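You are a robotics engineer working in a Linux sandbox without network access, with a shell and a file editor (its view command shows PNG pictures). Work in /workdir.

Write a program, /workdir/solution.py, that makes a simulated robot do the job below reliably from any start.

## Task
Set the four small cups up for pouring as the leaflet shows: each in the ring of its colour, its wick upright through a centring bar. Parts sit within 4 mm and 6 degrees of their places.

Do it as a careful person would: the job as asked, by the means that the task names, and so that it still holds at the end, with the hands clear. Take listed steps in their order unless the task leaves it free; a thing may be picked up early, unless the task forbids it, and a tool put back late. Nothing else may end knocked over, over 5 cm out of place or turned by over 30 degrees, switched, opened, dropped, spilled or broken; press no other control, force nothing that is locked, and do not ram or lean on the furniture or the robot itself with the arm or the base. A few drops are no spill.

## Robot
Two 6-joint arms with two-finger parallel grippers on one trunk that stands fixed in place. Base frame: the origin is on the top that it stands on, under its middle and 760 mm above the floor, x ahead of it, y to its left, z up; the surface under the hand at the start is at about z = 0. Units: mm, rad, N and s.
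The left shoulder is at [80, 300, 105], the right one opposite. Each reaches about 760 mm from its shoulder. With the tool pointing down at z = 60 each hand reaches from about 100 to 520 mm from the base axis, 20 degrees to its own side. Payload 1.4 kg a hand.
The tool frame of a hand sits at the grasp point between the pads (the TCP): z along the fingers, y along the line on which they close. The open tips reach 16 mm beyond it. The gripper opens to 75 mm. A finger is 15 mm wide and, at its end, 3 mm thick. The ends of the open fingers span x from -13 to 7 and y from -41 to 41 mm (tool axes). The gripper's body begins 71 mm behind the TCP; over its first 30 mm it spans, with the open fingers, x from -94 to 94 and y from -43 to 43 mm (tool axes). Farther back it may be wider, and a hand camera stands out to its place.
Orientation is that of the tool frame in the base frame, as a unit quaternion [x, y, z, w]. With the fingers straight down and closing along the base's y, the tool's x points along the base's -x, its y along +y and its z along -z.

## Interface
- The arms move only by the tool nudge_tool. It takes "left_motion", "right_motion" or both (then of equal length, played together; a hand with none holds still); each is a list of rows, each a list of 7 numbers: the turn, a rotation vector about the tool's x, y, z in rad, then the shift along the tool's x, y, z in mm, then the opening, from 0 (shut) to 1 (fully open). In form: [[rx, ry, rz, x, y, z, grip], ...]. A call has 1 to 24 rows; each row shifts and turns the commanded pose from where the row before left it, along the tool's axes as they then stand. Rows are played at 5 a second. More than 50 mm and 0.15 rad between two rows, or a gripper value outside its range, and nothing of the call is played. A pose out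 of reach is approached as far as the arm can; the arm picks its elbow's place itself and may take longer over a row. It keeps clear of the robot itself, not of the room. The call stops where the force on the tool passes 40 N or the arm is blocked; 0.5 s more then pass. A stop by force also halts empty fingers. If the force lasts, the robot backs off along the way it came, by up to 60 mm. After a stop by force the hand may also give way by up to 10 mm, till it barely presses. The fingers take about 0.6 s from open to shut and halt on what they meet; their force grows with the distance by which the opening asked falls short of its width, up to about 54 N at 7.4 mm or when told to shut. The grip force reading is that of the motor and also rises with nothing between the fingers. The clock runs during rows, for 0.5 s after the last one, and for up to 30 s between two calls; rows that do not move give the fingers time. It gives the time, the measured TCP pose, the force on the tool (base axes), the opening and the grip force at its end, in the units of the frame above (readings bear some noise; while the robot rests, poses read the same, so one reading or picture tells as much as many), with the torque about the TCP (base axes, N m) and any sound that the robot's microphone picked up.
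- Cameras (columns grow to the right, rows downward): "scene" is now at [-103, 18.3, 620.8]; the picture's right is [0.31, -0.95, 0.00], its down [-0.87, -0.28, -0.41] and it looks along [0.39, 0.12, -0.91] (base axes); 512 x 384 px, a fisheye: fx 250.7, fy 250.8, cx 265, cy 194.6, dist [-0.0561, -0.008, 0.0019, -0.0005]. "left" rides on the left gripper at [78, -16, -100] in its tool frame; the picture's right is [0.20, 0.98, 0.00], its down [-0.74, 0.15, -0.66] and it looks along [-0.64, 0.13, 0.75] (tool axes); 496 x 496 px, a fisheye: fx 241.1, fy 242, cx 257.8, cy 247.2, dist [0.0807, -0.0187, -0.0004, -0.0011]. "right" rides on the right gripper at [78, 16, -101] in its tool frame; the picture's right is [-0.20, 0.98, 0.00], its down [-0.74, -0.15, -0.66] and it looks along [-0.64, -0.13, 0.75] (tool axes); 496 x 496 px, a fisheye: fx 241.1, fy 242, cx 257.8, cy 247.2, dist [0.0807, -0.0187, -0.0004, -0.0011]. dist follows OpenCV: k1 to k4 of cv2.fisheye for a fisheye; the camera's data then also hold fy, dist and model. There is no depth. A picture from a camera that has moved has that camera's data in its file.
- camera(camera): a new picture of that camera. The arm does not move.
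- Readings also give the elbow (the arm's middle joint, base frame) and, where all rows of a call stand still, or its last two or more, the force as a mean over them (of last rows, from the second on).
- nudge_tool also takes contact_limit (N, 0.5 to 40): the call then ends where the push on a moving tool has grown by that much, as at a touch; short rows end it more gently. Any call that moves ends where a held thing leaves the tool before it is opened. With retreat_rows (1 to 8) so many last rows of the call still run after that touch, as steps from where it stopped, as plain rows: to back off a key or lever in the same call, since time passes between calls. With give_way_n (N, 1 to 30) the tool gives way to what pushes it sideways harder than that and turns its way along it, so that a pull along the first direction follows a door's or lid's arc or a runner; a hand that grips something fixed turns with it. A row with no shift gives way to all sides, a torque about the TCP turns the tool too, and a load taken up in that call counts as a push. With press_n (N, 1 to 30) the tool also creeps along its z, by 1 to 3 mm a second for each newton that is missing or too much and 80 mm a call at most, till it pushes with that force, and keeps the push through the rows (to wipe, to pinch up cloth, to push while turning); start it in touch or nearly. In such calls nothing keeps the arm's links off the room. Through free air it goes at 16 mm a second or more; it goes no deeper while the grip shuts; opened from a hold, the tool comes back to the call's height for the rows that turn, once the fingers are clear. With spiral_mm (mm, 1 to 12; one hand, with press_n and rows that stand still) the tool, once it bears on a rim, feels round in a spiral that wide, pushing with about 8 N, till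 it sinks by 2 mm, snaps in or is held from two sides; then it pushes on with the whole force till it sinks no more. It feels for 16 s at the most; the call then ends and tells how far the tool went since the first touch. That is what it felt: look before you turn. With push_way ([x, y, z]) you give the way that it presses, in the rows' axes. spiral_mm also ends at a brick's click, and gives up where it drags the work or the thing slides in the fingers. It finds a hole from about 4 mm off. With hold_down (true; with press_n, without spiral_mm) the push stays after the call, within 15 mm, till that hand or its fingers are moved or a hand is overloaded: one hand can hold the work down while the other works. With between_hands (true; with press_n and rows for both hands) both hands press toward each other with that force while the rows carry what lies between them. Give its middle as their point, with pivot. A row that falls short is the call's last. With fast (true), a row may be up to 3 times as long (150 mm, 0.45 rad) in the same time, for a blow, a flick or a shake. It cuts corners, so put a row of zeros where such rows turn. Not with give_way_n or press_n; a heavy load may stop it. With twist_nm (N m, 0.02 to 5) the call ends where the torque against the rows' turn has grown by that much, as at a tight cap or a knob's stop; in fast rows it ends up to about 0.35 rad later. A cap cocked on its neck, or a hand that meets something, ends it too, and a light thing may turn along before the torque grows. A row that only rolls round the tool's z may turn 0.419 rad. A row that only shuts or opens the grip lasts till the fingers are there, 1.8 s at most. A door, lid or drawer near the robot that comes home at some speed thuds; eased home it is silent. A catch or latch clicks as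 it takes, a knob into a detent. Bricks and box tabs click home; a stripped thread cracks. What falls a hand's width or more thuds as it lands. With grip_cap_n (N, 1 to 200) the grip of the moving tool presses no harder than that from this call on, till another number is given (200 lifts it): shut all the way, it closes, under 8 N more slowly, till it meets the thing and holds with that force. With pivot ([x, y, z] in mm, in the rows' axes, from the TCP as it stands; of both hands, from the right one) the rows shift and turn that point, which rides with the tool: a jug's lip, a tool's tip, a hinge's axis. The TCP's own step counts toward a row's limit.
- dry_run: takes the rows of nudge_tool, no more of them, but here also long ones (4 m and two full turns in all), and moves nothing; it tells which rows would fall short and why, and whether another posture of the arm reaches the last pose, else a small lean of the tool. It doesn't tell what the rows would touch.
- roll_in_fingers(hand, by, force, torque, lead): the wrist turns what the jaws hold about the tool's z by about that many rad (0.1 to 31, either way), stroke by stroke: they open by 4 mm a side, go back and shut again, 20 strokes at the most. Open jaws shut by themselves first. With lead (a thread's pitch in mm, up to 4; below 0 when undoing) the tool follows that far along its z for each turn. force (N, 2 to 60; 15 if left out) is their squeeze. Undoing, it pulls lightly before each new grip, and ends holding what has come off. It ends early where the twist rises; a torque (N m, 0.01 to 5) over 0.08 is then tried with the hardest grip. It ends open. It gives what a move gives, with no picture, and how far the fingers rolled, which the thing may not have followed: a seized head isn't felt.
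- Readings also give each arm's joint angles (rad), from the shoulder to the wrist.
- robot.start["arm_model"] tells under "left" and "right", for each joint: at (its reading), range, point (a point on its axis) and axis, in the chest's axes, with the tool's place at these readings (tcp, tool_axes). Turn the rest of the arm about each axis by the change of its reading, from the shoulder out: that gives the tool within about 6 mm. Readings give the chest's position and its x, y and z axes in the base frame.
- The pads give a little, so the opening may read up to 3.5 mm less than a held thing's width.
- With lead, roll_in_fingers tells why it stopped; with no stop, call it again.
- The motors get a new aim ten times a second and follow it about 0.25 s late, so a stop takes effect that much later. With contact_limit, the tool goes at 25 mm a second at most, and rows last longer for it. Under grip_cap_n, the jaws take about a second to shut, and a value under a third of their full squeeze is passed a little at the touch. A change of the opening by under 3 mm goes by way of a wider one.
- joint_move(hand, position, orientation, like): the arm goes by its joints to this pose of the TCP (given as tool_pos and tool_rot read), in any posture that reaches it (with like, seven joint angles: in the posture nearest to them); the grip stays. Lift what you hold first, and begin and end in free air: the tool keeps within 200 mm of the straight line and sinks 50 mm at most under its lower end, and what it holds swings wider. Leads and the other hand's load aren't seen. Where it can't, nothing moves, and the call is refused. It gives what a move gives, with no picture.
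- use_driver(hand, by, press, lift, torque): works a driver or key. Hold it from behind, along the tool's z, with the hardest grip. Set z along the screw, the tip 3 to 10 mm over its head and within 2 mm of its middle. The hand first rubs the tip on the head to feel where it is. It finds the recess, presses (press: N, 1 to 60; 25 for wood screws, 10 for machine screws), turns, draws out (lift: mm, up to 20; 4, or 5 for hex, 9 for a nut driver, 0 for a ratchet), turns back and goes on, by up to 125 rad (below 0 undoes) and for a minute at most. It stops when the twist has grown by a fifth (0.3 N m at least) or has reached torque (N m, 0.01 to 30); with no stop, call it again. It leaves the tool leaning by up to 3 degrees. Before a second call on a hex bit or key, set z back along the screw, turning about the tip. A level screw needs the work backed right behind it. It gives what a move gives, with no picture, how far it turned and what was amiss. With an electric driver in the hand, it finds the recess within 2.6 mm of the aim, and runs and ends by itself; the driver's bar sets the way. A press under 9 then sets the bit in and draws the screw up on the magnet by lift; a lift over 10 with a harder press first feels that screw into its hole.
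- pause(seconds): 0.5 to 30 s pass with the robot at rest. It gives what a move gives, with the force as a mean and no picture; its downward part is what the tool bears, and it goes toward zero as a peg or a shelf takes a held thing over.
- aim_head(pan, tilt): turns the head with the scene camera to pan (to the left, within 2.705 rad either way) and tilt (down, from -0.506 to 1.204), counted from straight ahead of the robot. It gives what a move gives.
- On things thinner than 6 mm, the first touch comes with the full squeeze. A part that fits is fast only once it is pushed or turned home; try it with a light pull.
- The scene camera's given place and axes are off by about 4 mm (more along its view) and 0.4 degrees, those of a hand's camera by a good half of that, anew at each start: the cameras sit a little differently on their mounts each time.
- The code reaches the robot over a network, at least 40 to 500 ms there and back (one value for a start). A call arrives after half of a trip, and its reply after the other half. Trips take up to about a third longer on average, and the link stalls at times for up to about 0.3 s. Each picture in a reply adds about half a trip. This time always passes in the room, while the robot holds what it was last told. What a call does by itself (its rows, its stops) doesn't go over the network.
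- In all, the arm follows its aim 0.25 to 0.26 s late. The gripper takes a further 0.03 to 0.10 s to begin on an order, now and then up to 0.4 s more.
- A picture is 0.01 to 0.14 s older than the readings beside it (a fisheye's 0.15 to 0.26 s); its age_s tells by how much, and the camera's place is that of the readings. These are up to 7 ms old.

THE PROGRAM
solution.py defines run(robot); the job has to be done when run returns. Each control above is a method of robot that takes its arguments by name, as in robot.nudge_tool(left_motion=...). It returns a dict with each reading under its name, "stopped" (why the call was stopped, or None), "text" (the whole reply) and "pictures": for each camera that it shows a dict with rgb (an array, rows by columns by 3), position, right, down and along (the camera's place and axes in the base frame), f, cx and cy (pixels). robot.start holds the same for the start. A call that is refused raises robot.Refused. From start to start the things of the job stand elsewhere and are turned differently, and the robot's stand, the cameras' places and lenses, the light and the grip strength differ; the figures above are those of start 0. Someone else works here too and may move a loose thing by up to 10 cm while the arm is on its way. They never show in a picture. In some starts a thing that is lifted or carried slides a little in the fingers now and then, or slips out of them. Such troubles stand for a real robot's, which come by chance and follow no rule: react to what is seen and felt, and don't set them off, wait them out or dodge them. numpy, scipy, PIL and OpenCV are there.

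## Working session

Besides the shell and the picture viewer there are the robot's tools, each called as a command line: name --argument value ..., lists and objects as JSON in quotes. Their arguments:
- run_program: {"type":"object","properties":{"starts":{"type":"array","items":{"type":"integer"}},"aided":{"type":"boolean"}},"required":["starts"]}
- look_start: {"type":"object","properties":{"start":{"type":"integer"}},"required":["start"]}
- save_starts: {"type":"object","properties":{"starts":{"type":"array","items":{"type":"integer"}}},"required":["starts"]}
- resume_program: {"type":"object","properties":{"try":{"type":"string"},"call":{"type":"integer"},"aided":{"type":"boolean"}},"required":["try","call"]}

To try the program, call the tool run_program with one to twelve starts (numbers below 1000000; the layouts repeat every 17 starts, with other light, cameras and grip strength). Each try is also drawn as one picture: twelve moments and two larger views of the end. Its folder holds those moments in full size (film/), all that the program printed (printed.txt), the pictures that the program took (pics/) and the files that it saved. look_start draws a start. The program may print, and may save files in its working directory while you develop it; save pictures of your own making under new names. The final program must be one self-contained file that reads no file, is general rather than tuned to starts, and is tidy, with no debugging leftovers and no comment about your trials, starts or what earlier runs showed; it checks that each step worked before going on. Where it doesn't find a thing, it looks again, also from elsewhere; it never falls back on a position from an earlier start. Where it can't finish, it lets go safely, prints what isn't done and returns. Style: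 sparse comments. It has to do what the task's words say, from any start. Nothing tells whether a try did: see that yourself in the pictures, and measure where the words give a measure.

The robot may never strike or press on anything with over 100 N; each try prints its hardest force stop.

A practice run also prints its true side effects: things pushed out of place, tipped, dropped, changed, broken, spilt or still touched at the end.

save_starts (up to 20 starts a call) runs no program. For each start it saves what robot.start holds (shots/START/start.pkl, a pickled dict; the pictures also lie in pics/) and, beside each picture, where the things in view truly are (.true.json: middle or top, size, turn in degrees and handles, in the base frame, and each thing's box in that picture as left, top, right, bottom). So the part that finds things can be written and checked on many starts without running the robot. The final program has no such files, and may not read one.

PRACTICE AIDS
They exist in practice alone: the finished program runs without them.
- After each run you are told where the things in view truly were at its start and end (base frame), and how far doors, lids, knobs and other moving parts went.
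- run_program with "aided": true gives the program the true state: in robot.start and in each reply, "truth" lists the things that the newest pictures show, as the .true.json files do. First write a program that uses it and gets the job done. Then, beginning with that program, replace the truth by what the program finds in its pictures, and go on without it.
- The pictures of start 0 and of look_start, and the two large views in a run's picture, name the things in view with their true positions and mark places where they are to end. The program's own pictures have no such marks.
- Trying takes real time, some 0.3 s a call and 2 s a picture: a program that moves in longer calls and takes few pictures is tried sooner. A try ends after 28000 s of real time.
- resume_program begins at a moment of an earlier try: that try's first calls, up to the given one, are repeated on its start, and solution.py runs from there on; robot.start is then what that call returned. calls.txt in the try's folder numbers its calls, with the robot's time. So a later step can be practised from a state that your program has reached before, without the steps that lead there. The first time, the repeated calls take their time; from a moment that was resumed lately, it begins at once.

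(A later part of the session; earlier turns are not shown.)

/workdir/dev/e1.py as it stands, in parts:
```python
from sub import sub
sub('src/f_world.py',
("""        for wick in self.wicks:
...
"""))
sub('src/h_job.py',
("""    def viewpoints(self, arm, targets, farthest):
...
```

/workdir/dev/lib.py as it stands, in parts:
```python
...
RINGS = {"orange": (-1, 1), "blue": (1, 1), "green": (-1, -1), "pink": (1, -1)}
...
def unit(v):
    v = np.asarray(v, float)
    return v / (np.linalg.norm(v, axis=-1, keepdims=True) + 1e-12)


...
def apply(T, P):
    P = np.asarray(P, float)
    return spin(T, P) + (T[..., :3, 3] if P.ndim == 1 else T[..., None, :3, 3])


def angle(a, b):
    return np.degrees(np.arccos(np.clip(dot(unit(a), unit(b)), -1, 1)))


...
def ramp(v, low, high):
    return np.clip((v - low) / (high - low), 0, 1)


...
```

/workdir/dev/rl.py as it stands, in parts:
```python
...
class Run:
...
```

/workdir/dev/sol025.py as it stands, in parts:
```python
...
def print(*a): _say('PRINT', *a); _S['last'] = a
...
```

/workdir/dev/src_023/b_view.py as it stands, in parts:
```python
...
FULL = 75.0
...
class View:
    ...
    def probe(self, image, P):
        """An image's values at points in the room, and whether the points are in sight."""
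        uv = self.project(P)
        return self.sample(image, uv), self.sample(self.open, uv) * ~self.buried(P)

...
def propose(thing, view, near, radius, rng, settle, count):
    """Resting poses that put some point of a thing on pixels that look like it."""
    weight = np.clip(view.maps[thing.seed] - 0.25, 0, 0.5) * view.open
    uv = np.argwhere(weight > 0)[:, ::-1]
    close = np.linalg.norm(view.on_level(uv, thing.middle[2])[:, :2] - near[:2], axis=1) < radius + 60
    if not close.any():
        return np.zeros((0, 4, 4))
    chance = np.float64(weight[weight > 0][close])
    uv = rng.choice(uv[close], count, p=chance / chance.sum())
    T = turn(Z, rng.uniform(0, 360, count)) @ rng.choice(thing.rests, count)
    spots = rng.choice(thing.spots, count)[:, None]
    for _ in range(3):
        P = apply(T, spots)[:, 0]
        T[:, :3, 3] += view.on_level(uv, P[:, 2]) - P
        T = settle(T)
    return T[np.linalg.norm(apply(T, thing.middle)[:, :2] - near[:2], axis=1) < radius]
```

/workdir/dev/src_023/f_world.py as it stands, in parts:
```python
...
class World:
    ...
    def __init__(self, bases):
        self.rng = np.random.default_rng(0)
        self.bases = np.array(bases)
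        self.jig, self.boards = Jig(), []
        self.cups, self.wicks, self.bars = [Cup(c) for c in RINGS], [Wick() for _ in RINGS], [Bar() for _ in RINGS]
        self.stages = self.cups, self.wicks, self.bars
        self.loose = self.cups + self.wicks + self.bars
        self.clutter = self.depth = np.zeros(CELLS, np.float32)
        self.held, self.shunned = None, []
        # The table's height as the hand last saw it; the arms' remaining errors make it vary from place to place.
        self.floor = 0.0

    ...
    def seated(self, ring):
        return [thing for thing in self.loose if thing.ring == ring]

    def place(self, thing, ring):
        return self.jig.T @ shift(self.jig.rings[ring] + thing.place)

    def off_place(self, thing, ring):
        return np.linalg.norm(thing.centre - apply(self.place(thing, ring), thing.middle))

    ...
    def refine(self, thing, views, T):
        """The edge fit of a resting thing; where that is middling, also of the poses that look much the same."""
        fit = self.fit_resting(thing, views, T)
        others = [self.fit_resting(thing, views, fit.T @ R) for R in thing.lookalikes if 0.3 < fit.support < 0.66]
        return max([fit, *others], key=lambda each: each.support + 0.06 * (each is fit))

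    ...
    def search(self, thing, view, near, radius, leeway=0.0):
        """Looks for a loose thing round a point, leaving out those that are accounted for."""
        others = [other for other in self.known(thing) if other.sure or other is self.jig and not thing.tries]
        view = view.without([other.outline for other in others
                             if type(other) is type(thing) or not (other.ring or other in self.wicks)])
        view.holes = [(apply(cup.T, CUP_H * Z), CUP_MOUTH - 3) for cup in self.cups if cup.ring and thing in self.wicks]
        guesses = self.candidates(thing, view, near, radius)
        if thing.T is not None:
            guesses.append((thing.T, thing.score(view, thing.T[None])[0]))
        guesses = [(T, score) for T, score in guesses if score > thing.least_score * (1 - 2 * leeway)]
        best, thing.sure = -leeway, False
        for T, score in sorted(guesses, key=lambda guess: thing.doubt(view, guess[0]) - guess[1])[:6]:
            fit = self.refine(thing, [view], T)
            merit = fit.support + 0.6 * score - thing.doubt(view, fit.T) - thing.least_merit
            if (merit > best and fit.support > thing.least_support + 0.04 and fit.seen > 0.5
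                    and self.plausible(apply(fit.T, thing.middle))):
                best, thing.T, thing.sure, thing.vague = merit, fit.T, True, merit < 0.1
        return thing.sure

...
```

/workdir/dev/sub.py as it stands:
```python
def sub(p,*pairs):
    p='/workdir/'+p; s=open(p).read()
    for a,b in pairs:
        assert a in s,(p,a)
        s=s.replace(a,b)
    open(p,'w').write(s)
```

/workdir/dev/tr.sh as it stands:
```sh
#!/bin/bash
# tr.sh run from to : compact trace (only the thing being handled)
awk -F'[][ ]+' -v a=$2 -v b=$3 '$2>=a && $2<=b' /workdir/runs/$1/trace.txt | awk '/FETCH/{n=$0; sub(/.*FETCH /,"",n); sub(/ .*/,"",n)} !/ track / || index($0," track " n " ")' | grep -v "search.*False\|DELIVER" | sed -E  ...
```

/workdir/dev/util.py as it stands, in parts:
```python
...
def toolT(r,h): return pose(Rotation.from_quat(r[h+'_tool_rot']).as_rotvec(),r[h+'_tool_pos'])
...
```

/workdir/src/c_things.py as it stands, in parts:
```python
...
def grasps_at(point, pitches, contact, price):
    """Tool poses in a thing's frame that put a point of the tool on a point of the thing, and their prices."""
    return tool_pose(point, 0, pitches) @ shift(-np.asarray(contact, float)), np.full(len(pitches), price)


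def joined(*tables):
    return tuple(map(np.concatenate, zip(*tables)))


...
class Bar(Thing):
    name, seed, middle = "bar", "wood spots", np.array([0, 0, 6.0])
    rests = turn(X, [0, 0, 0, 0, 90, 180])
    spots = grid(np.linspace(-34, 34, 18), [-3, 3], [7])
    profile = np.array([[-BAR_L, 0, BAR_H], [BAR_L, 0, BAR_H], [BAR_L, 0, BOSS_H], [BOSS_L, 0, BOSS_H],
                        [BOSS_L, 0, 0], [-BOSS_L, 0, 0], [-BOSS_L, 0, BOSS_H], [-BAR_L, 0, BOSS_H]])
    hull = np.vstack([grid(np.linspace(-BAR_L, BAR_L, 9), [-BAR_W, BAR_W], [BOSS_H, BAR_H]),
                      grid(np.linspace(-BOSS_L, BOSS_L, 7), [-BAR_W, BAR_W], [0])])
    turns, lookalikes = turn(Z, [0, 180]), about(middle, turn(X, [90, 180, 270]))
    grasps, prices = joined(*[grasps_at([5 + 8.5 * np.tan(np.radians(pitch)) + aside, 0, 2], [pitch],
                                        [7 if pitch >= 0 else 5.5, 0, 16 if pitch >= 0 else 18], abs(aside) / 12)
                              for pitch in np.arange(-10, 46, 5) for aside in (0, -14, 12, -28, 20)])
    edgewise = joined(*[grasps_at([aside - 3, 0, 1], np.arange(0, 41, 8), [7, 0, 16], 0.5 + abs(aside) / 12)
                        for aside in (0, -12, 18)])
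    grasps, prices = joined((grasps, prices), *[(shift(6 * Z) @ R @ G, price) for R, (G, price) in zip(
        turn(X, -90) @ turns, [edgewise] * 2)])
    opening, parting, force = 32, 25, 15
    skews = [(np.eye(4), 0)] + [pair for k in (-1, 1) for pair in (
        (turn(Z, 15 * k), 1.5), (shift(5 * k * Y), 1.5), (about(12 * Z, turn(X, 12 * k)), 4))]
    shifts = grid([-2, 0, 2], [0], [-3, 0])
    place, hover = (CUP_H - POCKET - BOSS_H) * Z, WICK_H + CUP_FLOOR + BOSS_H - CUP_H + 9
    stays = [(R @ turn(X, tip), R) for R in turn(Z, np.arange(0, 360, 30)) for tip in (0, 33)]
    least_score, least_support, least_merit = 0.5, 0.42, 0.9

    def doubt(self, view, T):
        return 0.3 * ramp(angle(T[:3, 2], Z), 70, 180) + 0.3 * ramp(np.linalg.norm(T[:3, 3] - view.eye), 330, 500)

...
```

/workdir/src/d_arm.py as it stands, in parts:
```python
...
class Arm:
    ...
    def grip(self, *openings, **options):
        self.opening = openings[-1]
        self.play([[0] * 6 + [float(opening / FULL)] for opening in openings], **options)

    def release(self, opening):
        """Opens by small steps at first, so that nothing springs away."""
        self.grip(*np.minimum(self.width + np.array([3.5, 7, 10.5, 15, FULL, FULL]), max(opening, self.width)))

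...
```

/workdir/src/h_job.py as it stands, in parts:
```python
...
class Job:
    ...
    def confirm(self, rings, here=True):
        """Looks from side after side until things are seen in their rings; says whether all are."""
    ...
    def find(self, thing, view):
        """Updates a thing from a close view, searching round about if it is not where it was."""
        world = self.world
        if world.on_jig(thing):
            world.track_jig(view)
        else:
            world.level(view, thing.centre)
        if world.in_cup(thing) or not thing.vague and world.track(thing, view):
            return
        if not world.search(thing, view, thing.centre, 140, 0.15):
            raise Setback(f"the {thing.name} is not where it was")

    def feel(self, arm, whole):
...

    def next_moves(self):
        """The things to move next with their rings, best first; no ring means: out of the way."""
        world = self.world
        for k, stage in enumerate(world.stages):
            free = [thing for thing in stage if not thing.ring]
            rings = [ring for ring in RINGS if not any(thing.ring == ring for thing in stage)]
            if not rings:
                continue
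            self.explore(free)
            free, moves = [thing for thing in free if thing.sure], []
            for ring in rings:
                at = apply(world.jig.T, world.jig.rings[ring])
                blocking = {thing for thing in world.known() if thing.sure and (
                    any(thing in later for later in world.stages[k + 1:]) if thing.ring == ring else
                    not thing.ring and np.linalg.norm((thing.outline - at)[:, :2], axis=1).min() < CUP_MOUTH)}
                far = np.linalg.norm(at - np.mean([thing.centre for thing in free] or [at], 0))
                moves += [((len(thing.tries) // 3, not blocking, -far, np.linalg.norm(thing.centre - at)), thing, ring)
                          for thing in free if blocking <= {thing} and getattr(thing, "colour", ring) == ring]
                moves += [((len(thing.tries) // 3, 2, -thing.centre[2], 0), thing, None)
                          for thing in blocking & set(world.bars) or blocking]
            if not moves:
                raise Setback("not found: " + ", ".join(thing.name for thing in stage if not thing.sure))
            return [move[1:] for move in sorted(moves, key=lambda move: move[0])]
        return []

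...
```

```bash
cd /workdir/dev; for s in 205 206 209 214 217; do echo == $s; grep -n "=> ring None" ../runs/025_start$s/trace.txt | head -3 | cut -c1-40 >/dev/null; awk '/FETCH/{f=$0} /judge wick/{j=$0} /track wick/{t[NR]=$0} /=> ring None/{ if (f ~ /FETCH wick/) {print substr(f,1,90); print substr(j,1,130)}}' ../runs/025_start$s/trace.txt; done; ./tr.sh 025_start206 207 345 200 | grep -v "level\|aimed\|grip"
```

```text
== 205
[212   403] FETCH wick2 -> blue right c0.4 [ 403.3 -346.6   87. ] lean 14 j6 91 j7 3 m0.53
[242   460]    judge wick2 False None 4 in jig [-2.3  2.7 -0.4] sup 0.47 seen 0.85
== 206
[207   434] FETCH wick1 -> green right c0.8 [ 222.3 -202.6   91.3] lean 19 j6 93 j7 10 m0.
[244   514]    judge wick1 False None 4 in jig [ 3.9 -1.1  0.8] sup 0.57 seen 0.89
[255   546] FETCH wick1 -> green left c0.6 [192.4 167.4  96.5] lean 5 j6 90 j7 -4 m0.25 fi
[300   639]    judge wick1 False None 4 in jig [3.8 4.9 0.6] sup 0.55 seen 0.83
== 209
[139   286] FETCH wick2 -> green right c0.5 [ 232.4 -218.3   90.2] lean 20 j6 96 j7 17 m0.
[177   366]    judge wick2 False None 4 in jig [ 4.3 -2.9  0.1] sup 0.67 seen 0.81
[222   471] FETCH wick0 -> orange right c0.9 [ 292.6 -207.    87. ] lean 24 j6 88 j7 -6 m0
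[252   532]    judge wick0 False None 4 in jig [ 3.8 -1.   0.7] sup 0.57 seen 0.83
[318   658] FETCH wick3 -> blue right c0.5 [ 410.4 -195.5   84.8] lean 14 j6 89 j7 -4 m0.5
[348   716]    judge wick3 False None 4 in jig [ 3.1 -1.   1.2] sup 0.50 seen 0.86
== 214
[188   410] FETCH wick1 -> pink right c0.3 [ 343.7 -198.9   88.9] lean 15 j6 90 j7 1 m0.56
[220   475]    judge wick1 False None 4 in jig [2.7 2.9 0.4] sup 0.55 seen 0.87
== 217
[219   528] FETCH wick0 -> pink right c0.4 [ 291.5 -192.7   89.9] lean 14 j6 90 j7 -1 m0.5
[247   583]    judge wick0 False None 4 in jig [5.1 3.7 0.3] sup 0.67 seen 0.85
[207 434] jig True sup 0.64 seen 0.48 at [234.7 120.7 27.4] tilt 0 yaw -95 | err [-2.3 1.7 -0.6] tt 0
[207 434] judge green cup True green 1 in jig [1. 0.4 0.8] sup 0.75 seen 1.00
[207 434] => ring green in jig [-46.1 -46.6 -17.2]
[207 434] FETCH wick1 -> green right c0.8 [222.3 -202.6 91.3] lean 19 j6 93 j7 10 m0.19 at [222.1 -202.4 52.8] tilt 1 yaw 51 | err [2.1 -4.4 0.8] tt 0
[211 446] track wick1 True sup 0.70 seen 1.00 at [224.8 -199.1 51.8] tilt 0 yaw 51 | err [4.8 -1.1 -0.2] tt 0
[213 449] track wick1 True sup 0.73 seen 1.00 at [224.5 -198.1 51.1] tilt 1 yaw 51 | err [4.5 -0.1 -0.9] tt 0
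[213 449] approached right c0.8 [223.8 -198. 89.5] lean 20 j6 95 j7 12 m0.22
[218 458] feel sup 0.72 0.72 w 1.6 seat [28.3 -0.8 75.6] z [-32.5 0.3 -94.6] at [225.5 -198.3 84.2] tilt 1 yaw 21 | err [4.5 0.7 0.2] tt 0
[220 463] feel sup 0.74 0.73 w 1.6 seat [28.5 -0.5 75.5] z [-32.4 0.2 -94.6] at [187.2 166.7 177.8] tilt 11 yaw 69 | err [-3.8 1.7 -1.2] tt 10
[220 463] jig True sup 0.72 seen 0.59 at [234.2 122.1 27. ] tilt 0 yaw -95 | err [-2.8 3.1 -1. ] tt 0
[222 466] feel sup 0.79 0.81 w 1.7 seat [27.4 -0.7 76.7] z [-33.8 0.4 -94.1] at [191.1 171.9 124.8] tilt 3 yaw 70 | err [-1.9 2.9 -2.2] tt 3
[222 466] jig True sup 0.70 seen 0.60 at [234.8 121.5 27.1] tilt 0 yaw -95 | err [-2.2 2.5 -0.9] tt 0
[222 466] approached right c0.3 [191.7 172.5 94.6] lean 20 j6 91 j7 4 m0.35 final=True
[236 491] jig True sup 0.73 seen 0.61 at [236. 120.7 27. ] tilt 0 yaw -95 | err [-1. 1.7 -1. ] tt 0
[236 491] judge wick1 False None 1 in jig [-0. 0. -0.] sup 0.73 seen 0.61
[238 495] jig True sup 0.67 seen 0.68 at [233.9 121.9 26.3] tilt 0 yaw -95 | err [-3.1 2.9 -1.7] tt 0
[238 495] track wick1 False sup 0.37 seen 0.82 at [191.1 172.6 55.4] tilt 0 yaw -95 | err [-1.9 5.6 -1.6] tt 0
[238 495] judge wick1 False None 2 in jig [-0. 0. 0.] sup 0.37 seen 0.82
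[241 505] jig True sup 0.64 seen 0.58 at [235.8 121.4 28.3] tilt 0 yaw -95 | err [-1.2 2.4 0.3] tt 0
[241 505] track wick1 True sup 0.46 seen 0.92 at [191.6 168.8 58. ] tilt 1 yaw -95 | err [-1.4 1.8 1. ] tt 0
[241 505] judge wick1 False None 3 in jig [3.8 -1.4 0.7] sup 0.46 seen 0.92
[244 514] jig True sup 0.69 seen 0.67 at [234.6 122.5 27.4] tilt 0 yaw -95 | err [-2.4 3.5 -0.6] tt 0
[244 514] track wick1 True sup 0.57 seen 0.89 at [190.5 169.4 57.4] tilt 0 yaw -100 | err [-2.5 2.4 0.4] tt 0
[244 514] judge wick1 False None 4 in jig [3.9 -1.1 0.8] sup 0.57 seen 0.89
[244 514] => ring None in jig [-42.6 -48.1 -13.2]
[246 517] jig True sup 0.71 seen 0.67 at [234.9 122.5 27.4] tilt 0 yaw -95 | err [-2.1 3.5 -0.6] tt 0
[246 517] judge wick1 False None 1 in jig [3.9 -1.1 0.8] sup 0.71 seen 0.67
[249 526] jig True sup 0.63 seen 0.48 at [235. 121.4 29. ] tilt 0 yaw -95 | err [-2. 2.4 1. ] tt 0
[249 526] track wick1 True sup 0.58 seen 0.78 at [191. 169.1 59. ] tilt 0 yaw -95 | err [-2. 2.1 2. ] tt 0
[249 526] judge wick1 False None 2 in jig [3.2 -1.2 0.8] sup 0.58 seen 0.78
[252 536] jig True sup 0.70 seen 0.66 at [233.6 122.7 27.2] tilt 1 yaw -95 | err [-3.4 3.7 -0.8] tt 0
[252 536] track wick1 True sup 0.59 seen 0.81 at [189.4 170.2 57.2] tilt 0 yaw -95 | err [-3.6 3.2 0.2] tt 0
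[252 536] judge wick1 False None 3 in jig [3.3 -1.3 0.7] sup 0.59 seen 0.81
[255 546] jig True sup 0.66 seen 0.51 at [236.3 120.8 28.1] tilt 0 yaw -95 | err [-0.7 1.8 0.1] tt 0
[255 546] track wick1 True sup 0.51 seen 0.83 at [192.1 168.5 58.1] tilt 1 yaw -95 | err [-0.9 1.5 1.1] tt 0
[255 546] judge wick1 False None 4 in jig [3.3 -1.6 0.7] sup 0.51 seen 0.83
[255 546] FETCH wick1 -> green left c0.6 [192.4 167.4 96.5] lean 5 j6 90 j7 -4 m0.25 at [192.1 168.5 58.1] tilt 1 yaw -95 | err [-0.9 1.5 1.1] tt 0
[262 568] jig True sup 0.61 seen 0.67 at [235.2 121. 28.2] tilt 0 yaw -96 | err [-1.8 2. 0.2] tt 0
[264 570] jig True sup 0.58 seen 0.60 at [235.1 121.5 28.4] tilt 0 yaw -95 | err [-1.9 2.5 0.4] tt 0
[264 570] approached left c0.6 [191.2 168.6 96.5] lean 6 j6 90 j7 -4 m0.23
[270 580] feel sup 0.55 0.55 0.27 0.16 0.31 0.22 0.48 0.21 0.35 0.19 0.11 0.53 0.59 0.58 0.28 0.17 0.36 0.37 0.57 0.34 0.38 0.29 0.12 w 2.2 seat [10.2 -0.1 79.5] z [-7.9 0.7 -99.7] at [191.1 169.6 87.
[272 583] feel sup 0.66 0.66 w 2.2 seat [10.2 -0.3 78.6] z [-8.9 0.5 -99.6] at [186.1 177.8 178.4] tilt 17 yaw -50 | err [-1.9 3.8 1.4] tt 17
[272 583] jig True sup 0.62 seen 0.60 at [236.9 121.8 27.9] tilt 0 yaw -95 | err [-0.1 2.8 -0.1] tt 0
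[274 586] feel sup 0.58 0.58 0.15 0.04 0.13 0.16 0.50 0.19 0.28 0.23 0.17 0.42 0.58 0.59 0.24 0.20 0.27 0.24 0.55 0.31 0.30 0.25 0.18 w 2.2 seat [10.6 0.2 78.3] z [-8.2 0.2 -99.7] at [193.7 175. 126.4
[274 586] jig True sup 0.63 seen 0.57 at [236.1 121.6 27.3] tilt 0 yaw -95 | err [-0.9 2.6 -0.7] tt 0
[274 586] approached left c0.2 [196.3 169.5 92.2] lean 5 j6 89 j7 -6 m0.25 final=True
[289 609] jig True sup 0.62 seen 0.64 at [235.2 122.2 27.8] tilt 0 yaw -95 | err [-1.8 3.2 -0.2] tt 0
[289 609] judge wick1 False None 1 in jig [0. -0. 0.] sup 0.62 seen 0.64
[295 625] jig True sup 0.68 seen 0.60 at [235.5 121.6 29.5] tilt 0 yaw -95 | err [-1.5 2.6 1.5] tt 0
[295 625] track wick1 True sup 0.54 seen 0.94 at [196.9 168.8 59.2] tilt 1 yaw -95 | err [-2.1 1.8 2.2] tt 0
[295 625] judge wick1 False None 2 in jig [3.5 4.1 0.9] sup 0.54 seen 0.94
[297 630] jig True sup 0.71 seen 0.67 at [235.5 122.6 28.7] tilt 1 yaw -95 | err [-1.5 3.6 0.7] tt 0
[297 630] track wick1 True sup 0.47 seen 0.91 at [197.4 170.3 59.1] tilt 1 yaw -95 | err [-1.6 3.3 2.1] tt 0
[297 630] judge wick1 False None 3 in jig [2.4 4.8 1. ] sup 0.47 seen 0.91
[300 639] jig True sup 0.68 seen 0.59 at [236.5 121.7 29.3] tilt 0 yaw -95 | err [-0.5 2.7 1.3] tt 0
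[300 639] track wick1 True sup 0.55 seen 0.83 at [198.7 168.6 58.8] tilt 0 yaw -95 | err [-0.3 1.6 1.8] tt 0
[300 639] judge wick1 False None 4 in jig [3.8 4.9 0.6] sup 0.55 seen 0.83
[300 639] => ring None in jig [-42.9 -42. -13.4]
[303 646] jig True sup 0.68 seen 0.64 at [235.7 120.7 28.7] tilt 0 yaw -95 | err [-1.3 1.7 0.7] tt 0
[303 646] judge wick1 False None 1 in jig [3.8 4.9 0.6] sup 0.68 seen 0.64
[306 654] jig True sup 0.71 seen 0.67 at [234.6 122.5 26.9] tilt 1 yaw -95 | err [-2.4 3.5 -1.1] tt 0
[306 654] track wick1 True sup 0.61 seen 0.88 at [196.5 168.4 57.1] tilt 1 yaw -95 | err [-2.5 1.4 0.1] tt 0
[306 654] judge wick1 False None 2 in jig [4.3 4.9 0.9] sup 0.61 seen 0.88
[309 664] jig True sup 0.68 seen 0.57 at [235.3 121. 28.1] tilt 0 yaw -95 | err [-1.7 2. 0.1] tt 0
[309 664] track wick1 True sup 0.54 seen 0.87 at [197.3 167.5 57.7] tilt 0 yaw -95 | err [-1.7 0.5 0.7] tt 0
[309 664] judge wick1 False None 3 in jig [4.2 4.9 0.7] sup 0.54 seen 0.87
[312 674] jig True sup 0.72 seen 0.68 at [234.3 123.1 28. ] tilt 1 yaw -95 | err [-2.7 4.1 -0. ] tt 0
[312 674] track wick1 True sup 0.51 seen 0.84 at [197.7 166.2 58.7] tilt 1 yaw -95 | err [-1.3 -0.8 1.7] tt 0
[312 674] judge wick1 False None 4 in jig [6.9 6.7 1.4] sup 0.51 seen 0.84
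[312 674] FETCH wick1 -> green left c0.7 [198.9 166.1 97.1] lean 5 j6 91 j7 21 m0.35 at [197.7 166.2 58.7] tilt 1 yaw -95 | err [-1.3 -0.8 1.7] tt 0
[318 693] jig True sup 0.63 seen 0.64 at [235.5 122. 27.9] tilt 0 yaw -96 | err [-1.5 3. -0.1] tt 0
[320 695] jig True sup 0.63 seen 0.60 at [235.1 121.7 27.5] tilt 0 yaw -95 | err [-1.9 2.7 -0.5] tt 0
[320 695] approached left c0.7 [199.7 165.8 95.9] lean 6 j6 91 j7 20 m0.36
[326 706] feel sup 0.46 0.46 0.12 0.37 0.14 0.09 0.44 0.37 0.20 0.24 0.26 0.56 0.35 0.49 0.17 0.59 0.23 0.26 0.47 0.40 0.39 0.27 0.29 w 1.7 seat [12.2 -0.1 79.1] z [-12.7 -0.1 -99.2] at [196.8 166.8 8
[328 710] feel sup 0.67 0.67 w 1.9 seat [12.1 -0.3 78.3] z [-11.8 0.6 -99.3] at [190.8 174.6 175.8] tilt 14 yaw -50 | err [-1.2 2.6 0.8] tt 15
[328 710] jig True sup 0.64 seen 0.61 at [236.7 121.1 28.1] tilt 0 yaw -95 | err [-0.3 2.1 0.1] tt 0
[330 712] feel sup 0.62 0.56 w 1.9 seat [12.5 0.2 77.9] z [-10.6 0.5 -99.4] at [191.9 175.5 126.1] tilt 1 yaw -51 | err [-2.1 3.5 1.1] tt 1
[330 712] jig True sup 0.64 seen 0.59 at [235.5 121.5 27.5] tilt 0 yaw -95 | err [-1.5 2.5 -0.5] tt 0
[330 712] approached left c0.3 [195.1 169.5 91.8] lean 6 j6 90 j7 -5 m0.23 final=True
[339 727] jig True sup 0.59 seen 0.64 at [236. 120.1 28.3] tilt 0 yaw -96 | err [-1. 1.1 0.3] tt 0
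[339 727] judge wick1 False None 1 in jig [0. 0. 0.] sup 0.59 seen 0.64
[345 743] jig True sup 0.67 seen 0.64 at [234.4 123.1 29.9] tilt 0 yaw -95 | err [-2.6 4.1 1.9] tt 0
[345 743] track wick1 True sup 0.47 seen 0.93 at [190.9 174.1 59.8] tilt 1 yaw -95 | err [-3.1 4.1 2.8] tt 0
[345 743] judge wick1 True green 2 in jig [-0.1 -0.9 0.9] sup 0.47 seen 0.93
[345 743] => ring green in jig [-46.8 -48.2 -13.1]
[345 743] FETCH wick0 -> orange right c1.2 [283.7 -198. 89.3] lean 29 j6 93 j7 5 m0.37 at [285.3 -197.3 51.1] tilt 1 yaw 20 | err [-114.7 0.7 -0.9] tt 0
```

```bash
cd /workdir/dev; cat > x85.py <<'E'
"""wick releases in cups"""
from rl import *
rows=[]
for d in sorted(sum([glob.glob(f'/workdir/runs/{p}') for p in sys.argv[1:]],[])):
    if not os.path.exists(d+'/log.pkl'): continue
    r=Run(os.path.basename(d))
    for n,(c,k,rep) in enumerate(r.calls,1):
        if c!='nudge_tool': continue
        hand='left' if 'left_motion' in k else 'right'; m=np.array(k[hand+'_motion'])
        if not (len(m)==6 and np.abs(m[:,:6]).max()==0 and m[0,6]*75<8): continue
        T=toolT(rep,hand)
        def off(rep):
            def near(name,at):
                xs=[x for x in rep.get('truth') or [] if x['name']==name]
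                return min(xs,key=lambda x:np.linalg.norm(np.array(x['centre'][:2])-at[:2]))
            w=near('short waxed wick',T[:3,3]); c=near('small casting cup',np.array(w['centre']))
            v=np.array(w['centre'])-c['centre']; ax=unit(np.cross(T[:3,1],Z))
            return np.array([v@ax,v@np.cross(Z,ax),w['centre'][2],w['tilt']]).round()
        try: o=[off(r.calls[i][2]) for i in (n-2,n-1,n)]
        except ValueError: continue
        if np.hypot(*o[2][:2])<25: rows.append((d[-12:],n,hand[0],*o))
A=np.array([r[3:] for r in rows]); print(len(rows),'mean\n',A.mean(0),'\nstd\n',A.std(0))
print('shift',(A[:,2]-A[:,0]).mean(0),(A[:,2]-A[:,0]).std(0))
for r in rows:
    if np.hypot(*r[5][:2])>2.9: print(*r)
E
timeout 550 python x85.py '021*' '023*' '025*'
```

```text
133 mean
 [[-0.17 -0.21 58.39  0.77]
 [-0.38 -0.1  57.    0.  ]
 [-0.38 -0.1  57.    0.  ]] 
std
 [[1.82 1.11 1.54 0.59]
 [1.84 1.12 0.   0.  ]
 [1.84 1.12 0.   0.  ]]
shift [-0.22  0.11 -1.39 -0.77] [0.87 0.62 1.54 0.59]
021_start187 200 r [-2. -1. 60.  1.] [-3. -1. 57.  0.] [-3. -1. 57.  0.]
021_start192 190 r [-5. -2. 61.  0.] [-4. -2. 57.  0.] [-4. -2. 57.  0.]
021_start194 220 r [-4. -0. 61.  0.] [-4. -0. 57.  0.] [-4. -0. 57.  0.]
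021_start194 252 r [-3.  1. 60.  0.] [-3.  1. 57.  0.] [-3.  1. 57.  0.]
021_start196 176 r [-1. -2. 59.  1.] [-0. -3. 57.  0.] [-0. -3. 57.  0.]
021_start197 154 r [-2. -1. 59.  1.] [-3.  0. 57.  0.] [-3.  0. 57.  0.]
021_start197 297 r [-3.  1. 60.  0.] [-3.  1. 57.  0.] [-3.  1. 57.  0.]
021_start203 310 r [-3.  2. 57.  1.] [-4.  3. 57.  0.] [-4.  3. 57.  0.]
023_start184 203 r [ 3.  1. 59.  1.] [ 3.  1. 57.  0.] [ 3.  1. 57.  0.]
023_start184 260 r [ 3.  1. 57.  0.] [ 3.  1. 57.  0.] [ 3.  1. 57.  0.]
023_start186 272 r [ 2. -3. 60.  0.] [ 3. -2. 57.  0.] [ 3. -2. 57.  0.]
023_start193 280 r [-2. -1. 61.  1.] [-3. -2. 57.  0.] [-3. -2. 57.  0.]
023_start195 166 r [-1.  0. 59.  2.] [-3.  1. 57.  0.] [-3.  1. 57.  0.]
023_start195 254 r [-2.  1. 58.  1.] [-3.  1. 57.  0.] [-3.  1. 57.  0.]
023_start203 250 r [ 3.  2. 59.  0.] [ 3.  2. 57.  0.] [ 3.  2. 57.  0.]
025_start205 207 r [ 2.  1. 57.  1.] [ 4.  0. 57.  0.] [ 4.  0. 57.  0.]
025_start205 233 r [ 4.  0. 57.  1.] [ 4. -1. 57.  0.] [ 4. -1. 57.  0.]
025_start206 233 r [-2.  0. 57.  1.] [-4.  1. 57.  0.] [-4.  1. 57.  0.]
025_start206 286 l [ 6.  1. 57.  0.] [ 6.  1. 57.  0.] [ 6.  1. 57.  0.]
025_start208 185 r [-3.  2. 61.  1.] [-3.  2. 57.  0.] [-3.  2. 57.  0.]
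025_start209 165 r [-3.  0. 63.  2.] [-5.  1. 57.  0.] [-5.  1. 57.  0.]
025_start209 213 l [ 4. -0. 59.  1.] [ 3.  1. 57.  0.] [ 3.  1. 57.  0.]
025_start209 243 r [-3. -2. 60.  1.] [-3. -1. 57.  0.] [-3. -1. 57.  0.]
025_start209 284 l [ 1.  2. 57.  2.] [ 3.  1. 57.  0.] [ 3.  1. 57.  0.]
025_start213 217 r [-2.  1. 59.  1.] [-3.  0. 57.  0.] [-3.  0. 57.  0.]
025_start214 183 r [-1. -3. 57.  0.] [-1. -3. 57.  0.] [-1. -3. 57.  0.]
025_start216 189 r [ 3. -0. 57.  1.] [ 3. -0. 57.  0.] [ 3. -0. 57.  0.]
025_start217 238 r [-4. -2. 60.  1.] [-4. -2. 57.  0.] [-4. -2. 57.  0.]
025_start219 227 r [ 4.  0. 58.  1.] [ 3.  1. 57.  0.] [ 3.  1. 57.  0.]
```

```bash
cd /workdir/dev; ./tr.sh 025_start217 358 425 150 | grep -v "level\|aimed\|grip\| jig True" | head -32;  ./tr.sh 025_start217 552 600 150 | grep -v "level\|aimed\|grip\| jig True" | head -40
```

```text
[367 819] judge bar3 False None 1 in jig [-0.8 -1.2 4.4] sup 0.59 seen 1.00
[369 825] judge bar3 False None 2 in jig [-2.6 -0.6 1.9] sup 0.53 seen 1.00
[372 833] judge bar3 False None 3 in jig [-2.6 -1. 1.8] sup 0.55 seen 1.00
[372 833] => ring None in jig [-49.7 -47.9 42.7]
[374 836] judge bar3 False None 1 in jig [-2.2 -1.7 2.5] sup 0.66 seen 1.00
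[377 844] judge bar3 True green 2 in jig [-2.6 -0.9 1.3] sup 0.74 seen 0.61
[377 844] FETCH bar1 -> orange right c0.7 [514.7 -130.6 14.7] lean 25 j6 73 j7 -41 m0.65 at [510.6 -138.2 1.3] tilt 0 yaw -118 | err [10.6 14.8 -4.7] 
[379 851] search bar1 True at [510.7 -142.9 -3.2] tilt 0 yaw 62 | err [10.7 10.1 -9.2] tt 0
[381 854] track bar1 True sup 0.67 seen 1.00 at [511.6 -141.5 -2.5] tilt 1 yaw 62 | err [11.6 11.5 -8.5] tt 0
[381 854] approached right c0.8 [515.5 -134. 11. ] lean 25 j6 73 j7 -41 m0.69
[392 872] feel sup 0.63 0.63 0.63 0.64 0.63 0.63 0.63 w 15.7 seat [19.3 -0.7 10.9] z [-45.4 0.2 -89.1] at [514.7 -146.8 29. ] tilt 2 yaw 63 | err [10.
[394 877] feel sup 0.65 0.52 0.63 0.64 0.64 0.65 0.64 w 15.7 seat [19.7 -0.8 10.5] z [-46.1 1.1 -88.7] at [287.4 138.3 166. ] tilt 1 yaw 66 | err [1.4
[396 880] feel sup 0.66 0.65 0.65 0.65 0.65 0.65 0.65 w 15.7 seat [19.7 -0.8 10.4] z [-45.6 0.7 -89. ] at [290.8 135.1 112.2] tilt 1 yaw 67 | err [1.8
[396 880] approached right c0.4 [294.2 146.3 85.5] lean 27 j6 87 j7 -3 m0.59 final=True
[400 886] feel sup 0.60 0.47 0.59 0.60 0.59 0.59 0.59 w 15.7 seat [19.5 -0.6 10.6] z [-45.2 -0. -89.2] at [288. 135.9 77.5] tilt 1 yaw 67 | err [-1. 5
[408 898] track bar1 True sup 0.54 seen 1.00 at [290. 140.3 76.3] tilt 0 yaw -116 | err [3. 7.3 -0.7] tt 3
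[408 898] judge bar1 False None 1 in jig [-5.3 -0.9 2.4] sup 0.54 seen 1.00
[410 903] track bar1 True sup 0.59 seen 1.00 at [288.1 140.2 75.3] tilt 5 yaw -115 | err [1.1 7.2 -1.7] tt 3
[410 903] judge bar1 False None 2 in jig [-3.2 -0.9 1.9] sup 0.59 seen 1.00
[413 912] track bar1 True sup 0.54 seen 1.00 at [285.8 136.9 76.3] tilt 1 yaw -116 | err [-1.2 3.9 -0.7] tt 3
[413 912] judge bar1 False None 3 in jig [-3.3 -0.8 1.7] sup 0.54 seen 1.00
[413 912] => ring None in jig [-50.4 46.2 42.6]
[415 915] track bar1 True sup 0.65 seen 1.00 at [286.3 136.3 78.5] tilt 1 yaw -116 | err [-0.7 3.3 1.5] tt 3
[415 915] judge bar1 False None 1 in jig [-1.2 -1.8 4.3] sup 0.65 seen 1.00
[418 922] track bar1 True sup 0.55 seen 1.00 at [288.1 140.4 75.5] tilt 2 yaw -116 | err [1.1 7.4 -1.5] tt 3
[418 922] judge bar1 False None 2 in jig [-3.6 -0.9 2.1] sup 0.55 seen 1.00
[421 930] track bar1 True sup 0.56 seen 1.00 at [287.9 138. 76.2] tilt 1 yaw -116 | err [0.9 5. -0.8] tt 3
[421 930] judge bar1 False None 3 in jig [-3.5 -0.9 2. ] sup 0.56 seen 1.00
[421 930] FETCH bar1 -> None left c5.0 [297.9 158.6 90.3] lean 4 j6 86 j7 84 m0.36 at [287.9 138. 76.2] tilt 1 yaw -116 | err [0.9 5. -0.8] tt 3
[557 1238] judge bar2 True blue 1 in jig [-1.3 0. 2.7] sup 0.47 seen 1.00
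[557 1238] => ring blue in jig [45.7 47.1 43.6]
[559 1242] judge bar0 True pink 1 in jig [0.1 -0.3 0.9] sup 0.79 seen 0.61
[559 1242] judge bar1 False None 1 in jig [-2.3 -0.9 3.3] sup 0.67 seen 1.00
[559 1242] judge bar2 False blue 1 in jig [-0.3 1.7 0.1] sup 0.27 seen 0.68
[559 1242] judge bar3 False None 1 in jig [-2. -1.9 2.7] sup 0.63 seen 1.00
[559 1242] judge orange cup True orange 1 in jig [0.6 1. -0.2] sup 0.55 seen 0.52
[559 1242] judge blue cup False None 1 in jig [0.6 6. -4.2] sup 0.53 seen 0.54
[559 1242] judge green cup True green 1 in jig [-0. 0.8 -0.4] sup 0.72 seen 0.68
[559 1242] judge pink cup True pink 1 in jig [0.4 0.3 0.4] sup 0.64 seen 0.75
[561 1249] judge bar1 False None 2 in jig [-2.1 0.2 2.6] sup 0.50 seen 1.00
[561 1249] judge bar2 True blue 2 in jig [-0.4 0.5 0.9] sup 0.35 seen 0.58
[561 1249] judge bar3 True green 2 in jig [-2. -0.8 1.6] sup 0.64 seen 0.68
[561 1249] judge blue cup True blue 2 in jig [-0.1 0.3 0.5] sup 0.46 seen 0.63
[563 1257] judge bar1 False None 3 in jig [-2.6 0.1 2.5] sup 0.49 seen 1.00
[565 1263] judge bar1 False None 4 in jig [-2.7 0.3 2.2] sup 0.53 seen 1.00
[567 1269] judge bar1 False None 4 in jig [-2.8 0.6 1.7] sup 0.54 seen 1.00
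[569 1274] judge bar1 False None 4 in jig [-2.4 -0. 2.5] sup 0.56 seen 1.00
[572 1282] judge bar1 False None 4 in jig [-1.8 -0.4 3.4] sup 0.56 seen 1.00
[575 1289] judge bar1 False None 4 in jig [-2.1 -0. 3. ] sup 0.60 seen 1.00
[578 1298] judge bar1 False None 4 in jig [-2.1 -0. 3.2] sup 0.58 seen 1.00
[580 1304] judge bar1 False None 4 in jig [-2.3 0.1 2.8] sup 0.62 seen 1.00
[582 1308] judge bar1 False orange 1 in jig [-2.4 1.2 1.5] sup 0.22 seen 0.61
[584 1313] judge bar1 False None 2 in jig [-2.4 0.4 2.4] sup 0.63 seen 1.00
[586 1319] judge bar1 False None 3 in jig [-2.1 0.1 2.9] sup 0.58 seen 1.00
[586 1319] FETCH bar1 -> None right c5.8 [298. 158.9 89.9] lean 26 j6 89 j7 -2 m0.46 at [289.4 140.3 76.2] tilt 1 yaw -115 | err [1.4 8.3 -0.8] tt 3
[593 1351] track bar1 True sup 0.63 seen 1.00 at [291.6 137.7 73.5] tilt 14 yaw -113 | err [3.6 5.7 -3.5] tt 3
[595 1354] track bar1 True sup 0.55 seen 1.00 at [289.1 136.9 77.4] tilt 0 yaw -114 | err [1.1 4.9 0.4] tt 3
[597 1357] track bar1 True sup 0.64 seen 1.00 at [290.8 134.8 74.7] tilt 5 yaw -114 | err [2.8 2.8 -2.3] tt 3
[599 1360] track bar1 True sup 0.55 seen 1.00 at [288. 137. 77.4] tilt 0 yaw -114 | err [-0. 5. 0.4] tt 3
```

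```bash
cd /workdir/dev; cat > x86.py <<'E'
"""bar error along its axis before the last descent"""
from rl import *
rows=[]
for d in sorted(sum([glob.glob(f'/workdir/runs/{p}') for p in sys.argv[1:]],[])):
    if not os.path.exists(d+'/log.pkl'): continue
    r=Run(os.path.basename(d))
    for n,(c,k,rep) in enumerate(r.calls,1):
        if c!='nudge_tool': continue
        hand='left' if 'left_motion' in k else 'right'; m=np.array(k[hand+'_motion'])
        if not (len(m)==6 and np.abs(m[:,:6]).max()==0 and 17<m[0,6]*75<24): continue
        T=toolT(rep,hand); ax=unit(np.cross(T[:3,1],Z)); ax*=np.sign(ax@T[:3,0])
        def near(rep,name):
            xs=[x for x in rep.get('truth') or [] if x['name']==name]
            return min(xs,key=lambda x:np.linalg.norm(np.array(x['centre'])-T[:3,3])) if xs else None
        b0=near(r.calls[n-2][2],'wick centring bar')
        if not b0 or b0['centre'][2]<70: continue
        nl=max(m for m in r.looks if m<n); c=np.array(near(r.calls[nl-1][2],'small casting cup')['centre'])
        S=r.looks[min(m for m in r.looks if m>n)]['seat']
        e=[np.array(near(r.calls[i][2],'wick centring bar')['centre'])-c for i in (nl-1,n-3,n-2,n)]
        rows.append([angle(S[:3,2],-Z),hand=='left',*[v@ax for v in e],*[v[2]-34 for v in e],*[v@np.cross(Z,ax) for v in e]])
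A=np.array(rows)
for lo,hi in ((0,5),(5,12),(12,22),(22,50)):
    B=A[(A[:,0]>=lo)&(A[:,0]<hi)]; print(lo,hi,len(B),B[:,2:].mean(0).round(1),'\n        ',B[:,2:].std(0).round(1))
print(np.corrcoef(A[:,3],A[:,7]))
print(A[A[:,9]>1][:,[0,2,3,4,5,6,7,8,9]].round())
E
timeout 550 python x86.py '021*' '023*' '025*'
```

```text
0 5 34 [-0.4 -0.3  0.9 -1.8  7.4  6.6 -0.1  0.2  0.4  0.  -0.6 -0.4] 
         [1.7 1.1 1.7 6.  1.6 1.1 1.3 0.7 1.9 0.9 1.3 1.2]
5 12 42 [-0.2  0.1  0.7 -0.   7.   6.7  0.   0.1  0.1  0.1 -0.1  0.2] 
         [1.6 1.  1.8 0.8 1.4 1.4 1.2 0.5 1.4 0.9 1.  1. ]
12 22 23 [-0.9 -0.4 -0.3 -0.2  7.1  6.7  0.3  0.3  0.1 -0.1 -0.6 -0.1] 
         [1.6 0.8 1.9 0.8 1.7 1.6 1.4 0.6 1.4 0.7 1.2 1. ]
22 50 25 [ 0.1  0.1 -0.6 -0.5  6.9  6.2  0.5  0.2  0.3 -0.4 -0.4 -0.4] 
         [1.6 0.8 1.7 1.1 1.8 1.1 1.  0.5 1.4 0.8 1.3 1.1]
[[1.   0.13]
 [0.13 1.  ]]
[[  8.  -1.   0.   2.   1.   6.   9.   2.   2.]
 [ 19.   0.   0.   3.   2.   4.   7.   1.   2.]
 [  7.  -3.  -3.  -5.  -3.   5.   5.  -2.   2.]
 [  2.   1.  -0.   2. -20.   9.   7.  -1.   3.]
 [ 14.  -2.  -2.  -5.  -2.   5.   4.  -2.   2.]
 [ 26.   1.   0.  -3.  -3.   5.   7.   3.   2.]
 [ 27.  -2.  -1.  -4.  -4.   3.   6.   2.   2.]
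 [  4.  -2.   4.   4.   3.   5.   5.   0.   2.]
 [  3.   2.   1.   3.   1.   9.   8.   1.   2.]]
```

```bash
cd /workdir/dev; rm -rf src_025; cp -r ../src src_025; python - <<'E'
from sub import sub
sub('src/b_view.py',("chance = np.float64(weight[weight > 0][close])","chance = weight[weight > 0][close].astype(float)"))
sub('src/c_things.py',
("""    grasps, prices = joined(*[grasps_at([5 + 8.5 * np.tan(np.radians(pitch)) + aside, 0, 2], [pitch],
                                        [7 if pitch >= 0 else 5.5, 0, 16 if pitch >= 0 else 18], abs(aside) / 12)
                              for pitch in np.arange(-10, 46, 5) for aside in (0, -14, 12, -28, 20)])""",
"""    grasps, prices = joined(*[grasps_at([along + 8.5 * np.tan(np.radians(pitch)), 0, 2], [pitch],
                                        [7, 0, 16] if pitch >= 0 else [5.5, 0, 18], price)
                              for pitch in np.arange(-10, 46, 5)
                              for along, price in ((1.5, 0), (-9, 1.2), (15, 1.8), (-23, 2.3), (25, 2.3))])"""),
("opening, parting, force = 32, 25, 15","opening, parting, force = 32, 23, 15"),
("""        return 0.3 * ramp(angle(T[:3, 2], Z), 70, 180) + 0.3 * ramp(np.linalg.norm(T[:3, 3] - view.eye), 330, 500)""",
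"""        gaudy = np.median(view.probe("orange", apply(T, self.spots))[0])
        return 0.8 * gaudy + 0.3 * (ramp(angle(T[:3, 2], Z), 70, 180) + ramp(np.linalg.norm(T[:3, 3] - view.eye), 330, 500))"""))
sub('src/d_arm.py',
("""        self.grip(*np.minimum(self.width + np.array([3.5, 7, 10.5, 15, FULL, FULL]), max(opening, self.width)))""",
"""        steps = self.width + np.array([3.5, 7, 10.5, 15, FULL, FULL])
        self.grip(*np.where(steps < opening - 3.2, steps, max(opening, self.width)))"""))
sub('src/f_world.py',
("self.held, self.shunned = None, []","self.held, self.shunned, self.mirages = None, [], []"),
("""        best, thing.sure = -leeway, False
        for T, score in sorted(guesses, key=lambda guess: thing.doubt(view, guess[0]) - guess[1])[:6]:
            fit = self.refine(thing, [view], T)
            merit = fit.support + 0.6 * score - thing.doubt(view, fit.T) - thing.least_merit
""","""
        def doubt(T):
            letdowns = [at for seed, at in self.mirages if seed == thing.seed and np.linalg.norm(apply(T, thing.middle) - at) < 45]
            return thing.doubt(view, T) + 0.1 * min(len(letdowns), 2)

        best, thing.sure = -leeway, False
        for T, score in sorted(guesses, key=lambda guess: doubt(guess[0]) - guess[1])[:6]:
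            fit = self.refine(thing, [view], T)
            merit = fit.support + 0.6 * score - doubt(fit.T) - thing.least_merit
"""))
sub('src/h_job.py',
("""        if not world.search(thing, view, thing.centre, 140, 0.15):
""","""        if not world.search(thing, view, thing.centre, 140, 0.15):
            world.mirages += [(thing.seed, thing.centre)] * thing.vague
"""),
("""    def next_moves(self):""","""    def look_in_rings(self, missing, rings):
        \"\"\"Checks whether what went missing on the jig stands in a ring after all.\"\"\"
        world = self.world
        for thing, ring in product(missing, rings):
            if not thing.sure and thing.T is not None and world.seated(ring) and world.off_place(thing, ring) < 55:
                thing.T = world.place(thing, ring)
                self.confirm({thing: ring}, False)

    def next_moves(self):"""),
("""            free = [thing for thing in stage if not thing.ring]
            rings = [ring for ring in RINGS if not any(thing.ring == ring for thing in stage)]
            if not rings:
                continue
""","""            free = [thing for thing in stage if not thing.ring]
            rings = [ring for ring in RINGS if not any(thing.ring == ring for thing in stage)]
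            if not rings:
                continue
            if self.look_in_rings(free, rings):
                return self.next_moves()
"""))
E
grep -n "def look_in_rings" -A9 ../src/h_job.py; ./tr.sh 025_start213 339 386 150 | grep -v "level\|aimed\|grip\| jig True" | head -20; grep -n "judge wick0" ../runs/025_start213/trace.txt | cut -c1-130 | head -12
```

```text
402:    def look_in_rings(self, missing, rings):
403-        """Checks whether what went missing on the jig stands in a ring after all."""
404-        world = self.world
405-        for thing, ring in product(missing, rings):
406-            if not thing.sure and thing.T is not None and world.seated(ring) and world.off_place(thing, ring) < 55:
407-                thing.T = world.place(thing, ring)
408-                self.confirm({thing: ring}, False)
409-
410-    def next_moves(self):
411-        """The things to move next with their rings, best first; no ring means: out of the way."""
[339 773] => ring None in jig [-177.6 -56.6 -19.5]
[341 778] judge wick0 False green 1 in jig [0.4 -0.6 -0.2] sup 0.47 seen 0.49
[341 778] judge green cup False None 1 in jig [-7.4 2.9 3.3] sup 0.67 seen 1.00
[344 785] judge wick0 False green 2 in jig [0.4 -0.6 -0.2] sup 0.71 seen 0.65
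[344 785] judge green cup False None 2 in jig [-7.2 -0.3 5.3] sup 0.69 seen 1.00
[347 793] judge wick0 False green 3 in jig [0.4 -0.6 -0.2] sup 0.63 seen 0.42
[347 793] judge green cup False None 3 in jig [-7.2 -0.2 5.5] sup 0.69 seen 1.00
[349 800] judge wick0 False green 4 in jig [0.4 -0.6 -0.2] sup 0.71 seen 0.64
[349 800] judge green cup False None 4 in jig [-7.1 -0.4 5.6] sup 0.69 seen 1.00
[351 806] judge wick0 False None 4 in jig [0.4 -0.6 -0.2] sup 0.26 seen 0.92
[351 806] judge green cup False None 4 in jig [-7.2 -0.4 5.5] sup 0.71 seen 1.00
[354 814] judge wick0 False None 4 in jig [0.4 -0.6 -0.2] sup 0.19 seen 0.54
[354 814] judge green cup False None 4 in jig [-7.3 -0.3 5.4] sup 0.71 seen 1.00
[356 819] judge green cup False None 1 in jig [-7.4 -0.5 5.6] sup 0.75 seen 1.00
[358 824] judge green cup False None 2 in jig [-7.5 -0.4 5.3] sup 0.73 seen 1.00
[361 833] judge green cup False None 3 in jig [-7.2 -0.5 5.5] sup 0.70 seen 1.00
[361 833] FETCH green cup -> green right c0.3 [228.9 -113. 64.5] lean 7 j6 94 j7 -33 m0.29 at [228.9 -116.1 49.3] tilt 22 yaw -95 | err [9.9 -1.1 2.3]
[363 839] track green cup True sup 0.73 seen 1.00 at [229.6 -118.6 50. ] tilt 22 yaw -95 | err [10.6 -3.6 3. ] tt 23
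[365 842] track green cup True sup 0.71 seen 1.00 at [228.9 -118.9 49.4] tilt 23 yaw -95 | err [9.9 -3.9 2.4] tt 23
[365 842] approached right c0.4 [229. -115.7 64.6] lean 8 j6 94 j7 -33 m0.29
229:[197   444]    judge wick0 False None 1 in jig [ 0. -0.  0.] sup 0.68 seen 0.69
232:[199   449]    judge wick0 True green 2 in jig [ 0.4 -0.6 -0.2] sup 0.53 seen 0.92
402:[341   778]    judge wick0 False green 1 in jig [ 0.4 -0.6 -0.2] sup 0.47 seen 0.49
406:[344   785]    judge wick0 False green 2 in jig [ 0.4 -0.6 -0.2] sup 0.71 seen 0.65
410:[347   793]    judge wick0 False green 3 in jig [ 0.4 -0.6 -0.2] sup 0.63 seen 0.42
414:[349   800]    judge wick0 False green 4 in jig [ 0.4 -0.6 -0.2] sup 0.71 seen 0.64
419:[351   806]    judge wick0 False None 4 in jig [ 0.4 -0.6 -0.2] sup 0.26 seen 0.92
424:[354   814]    judge wick0 False None 4 in jig [ 0.4 -0.6 -0.2] sup 0.19 seen 0.54
811:[693  1790]    judge wick0 False None 1 in jig [-0.2  0.8  0.2] sup 0.70 seen 0.68
814:[695  1796]    judge wick0 True green 2 in jig [0.2 2.6 0.3] sup 0.55 seen 0.84
```

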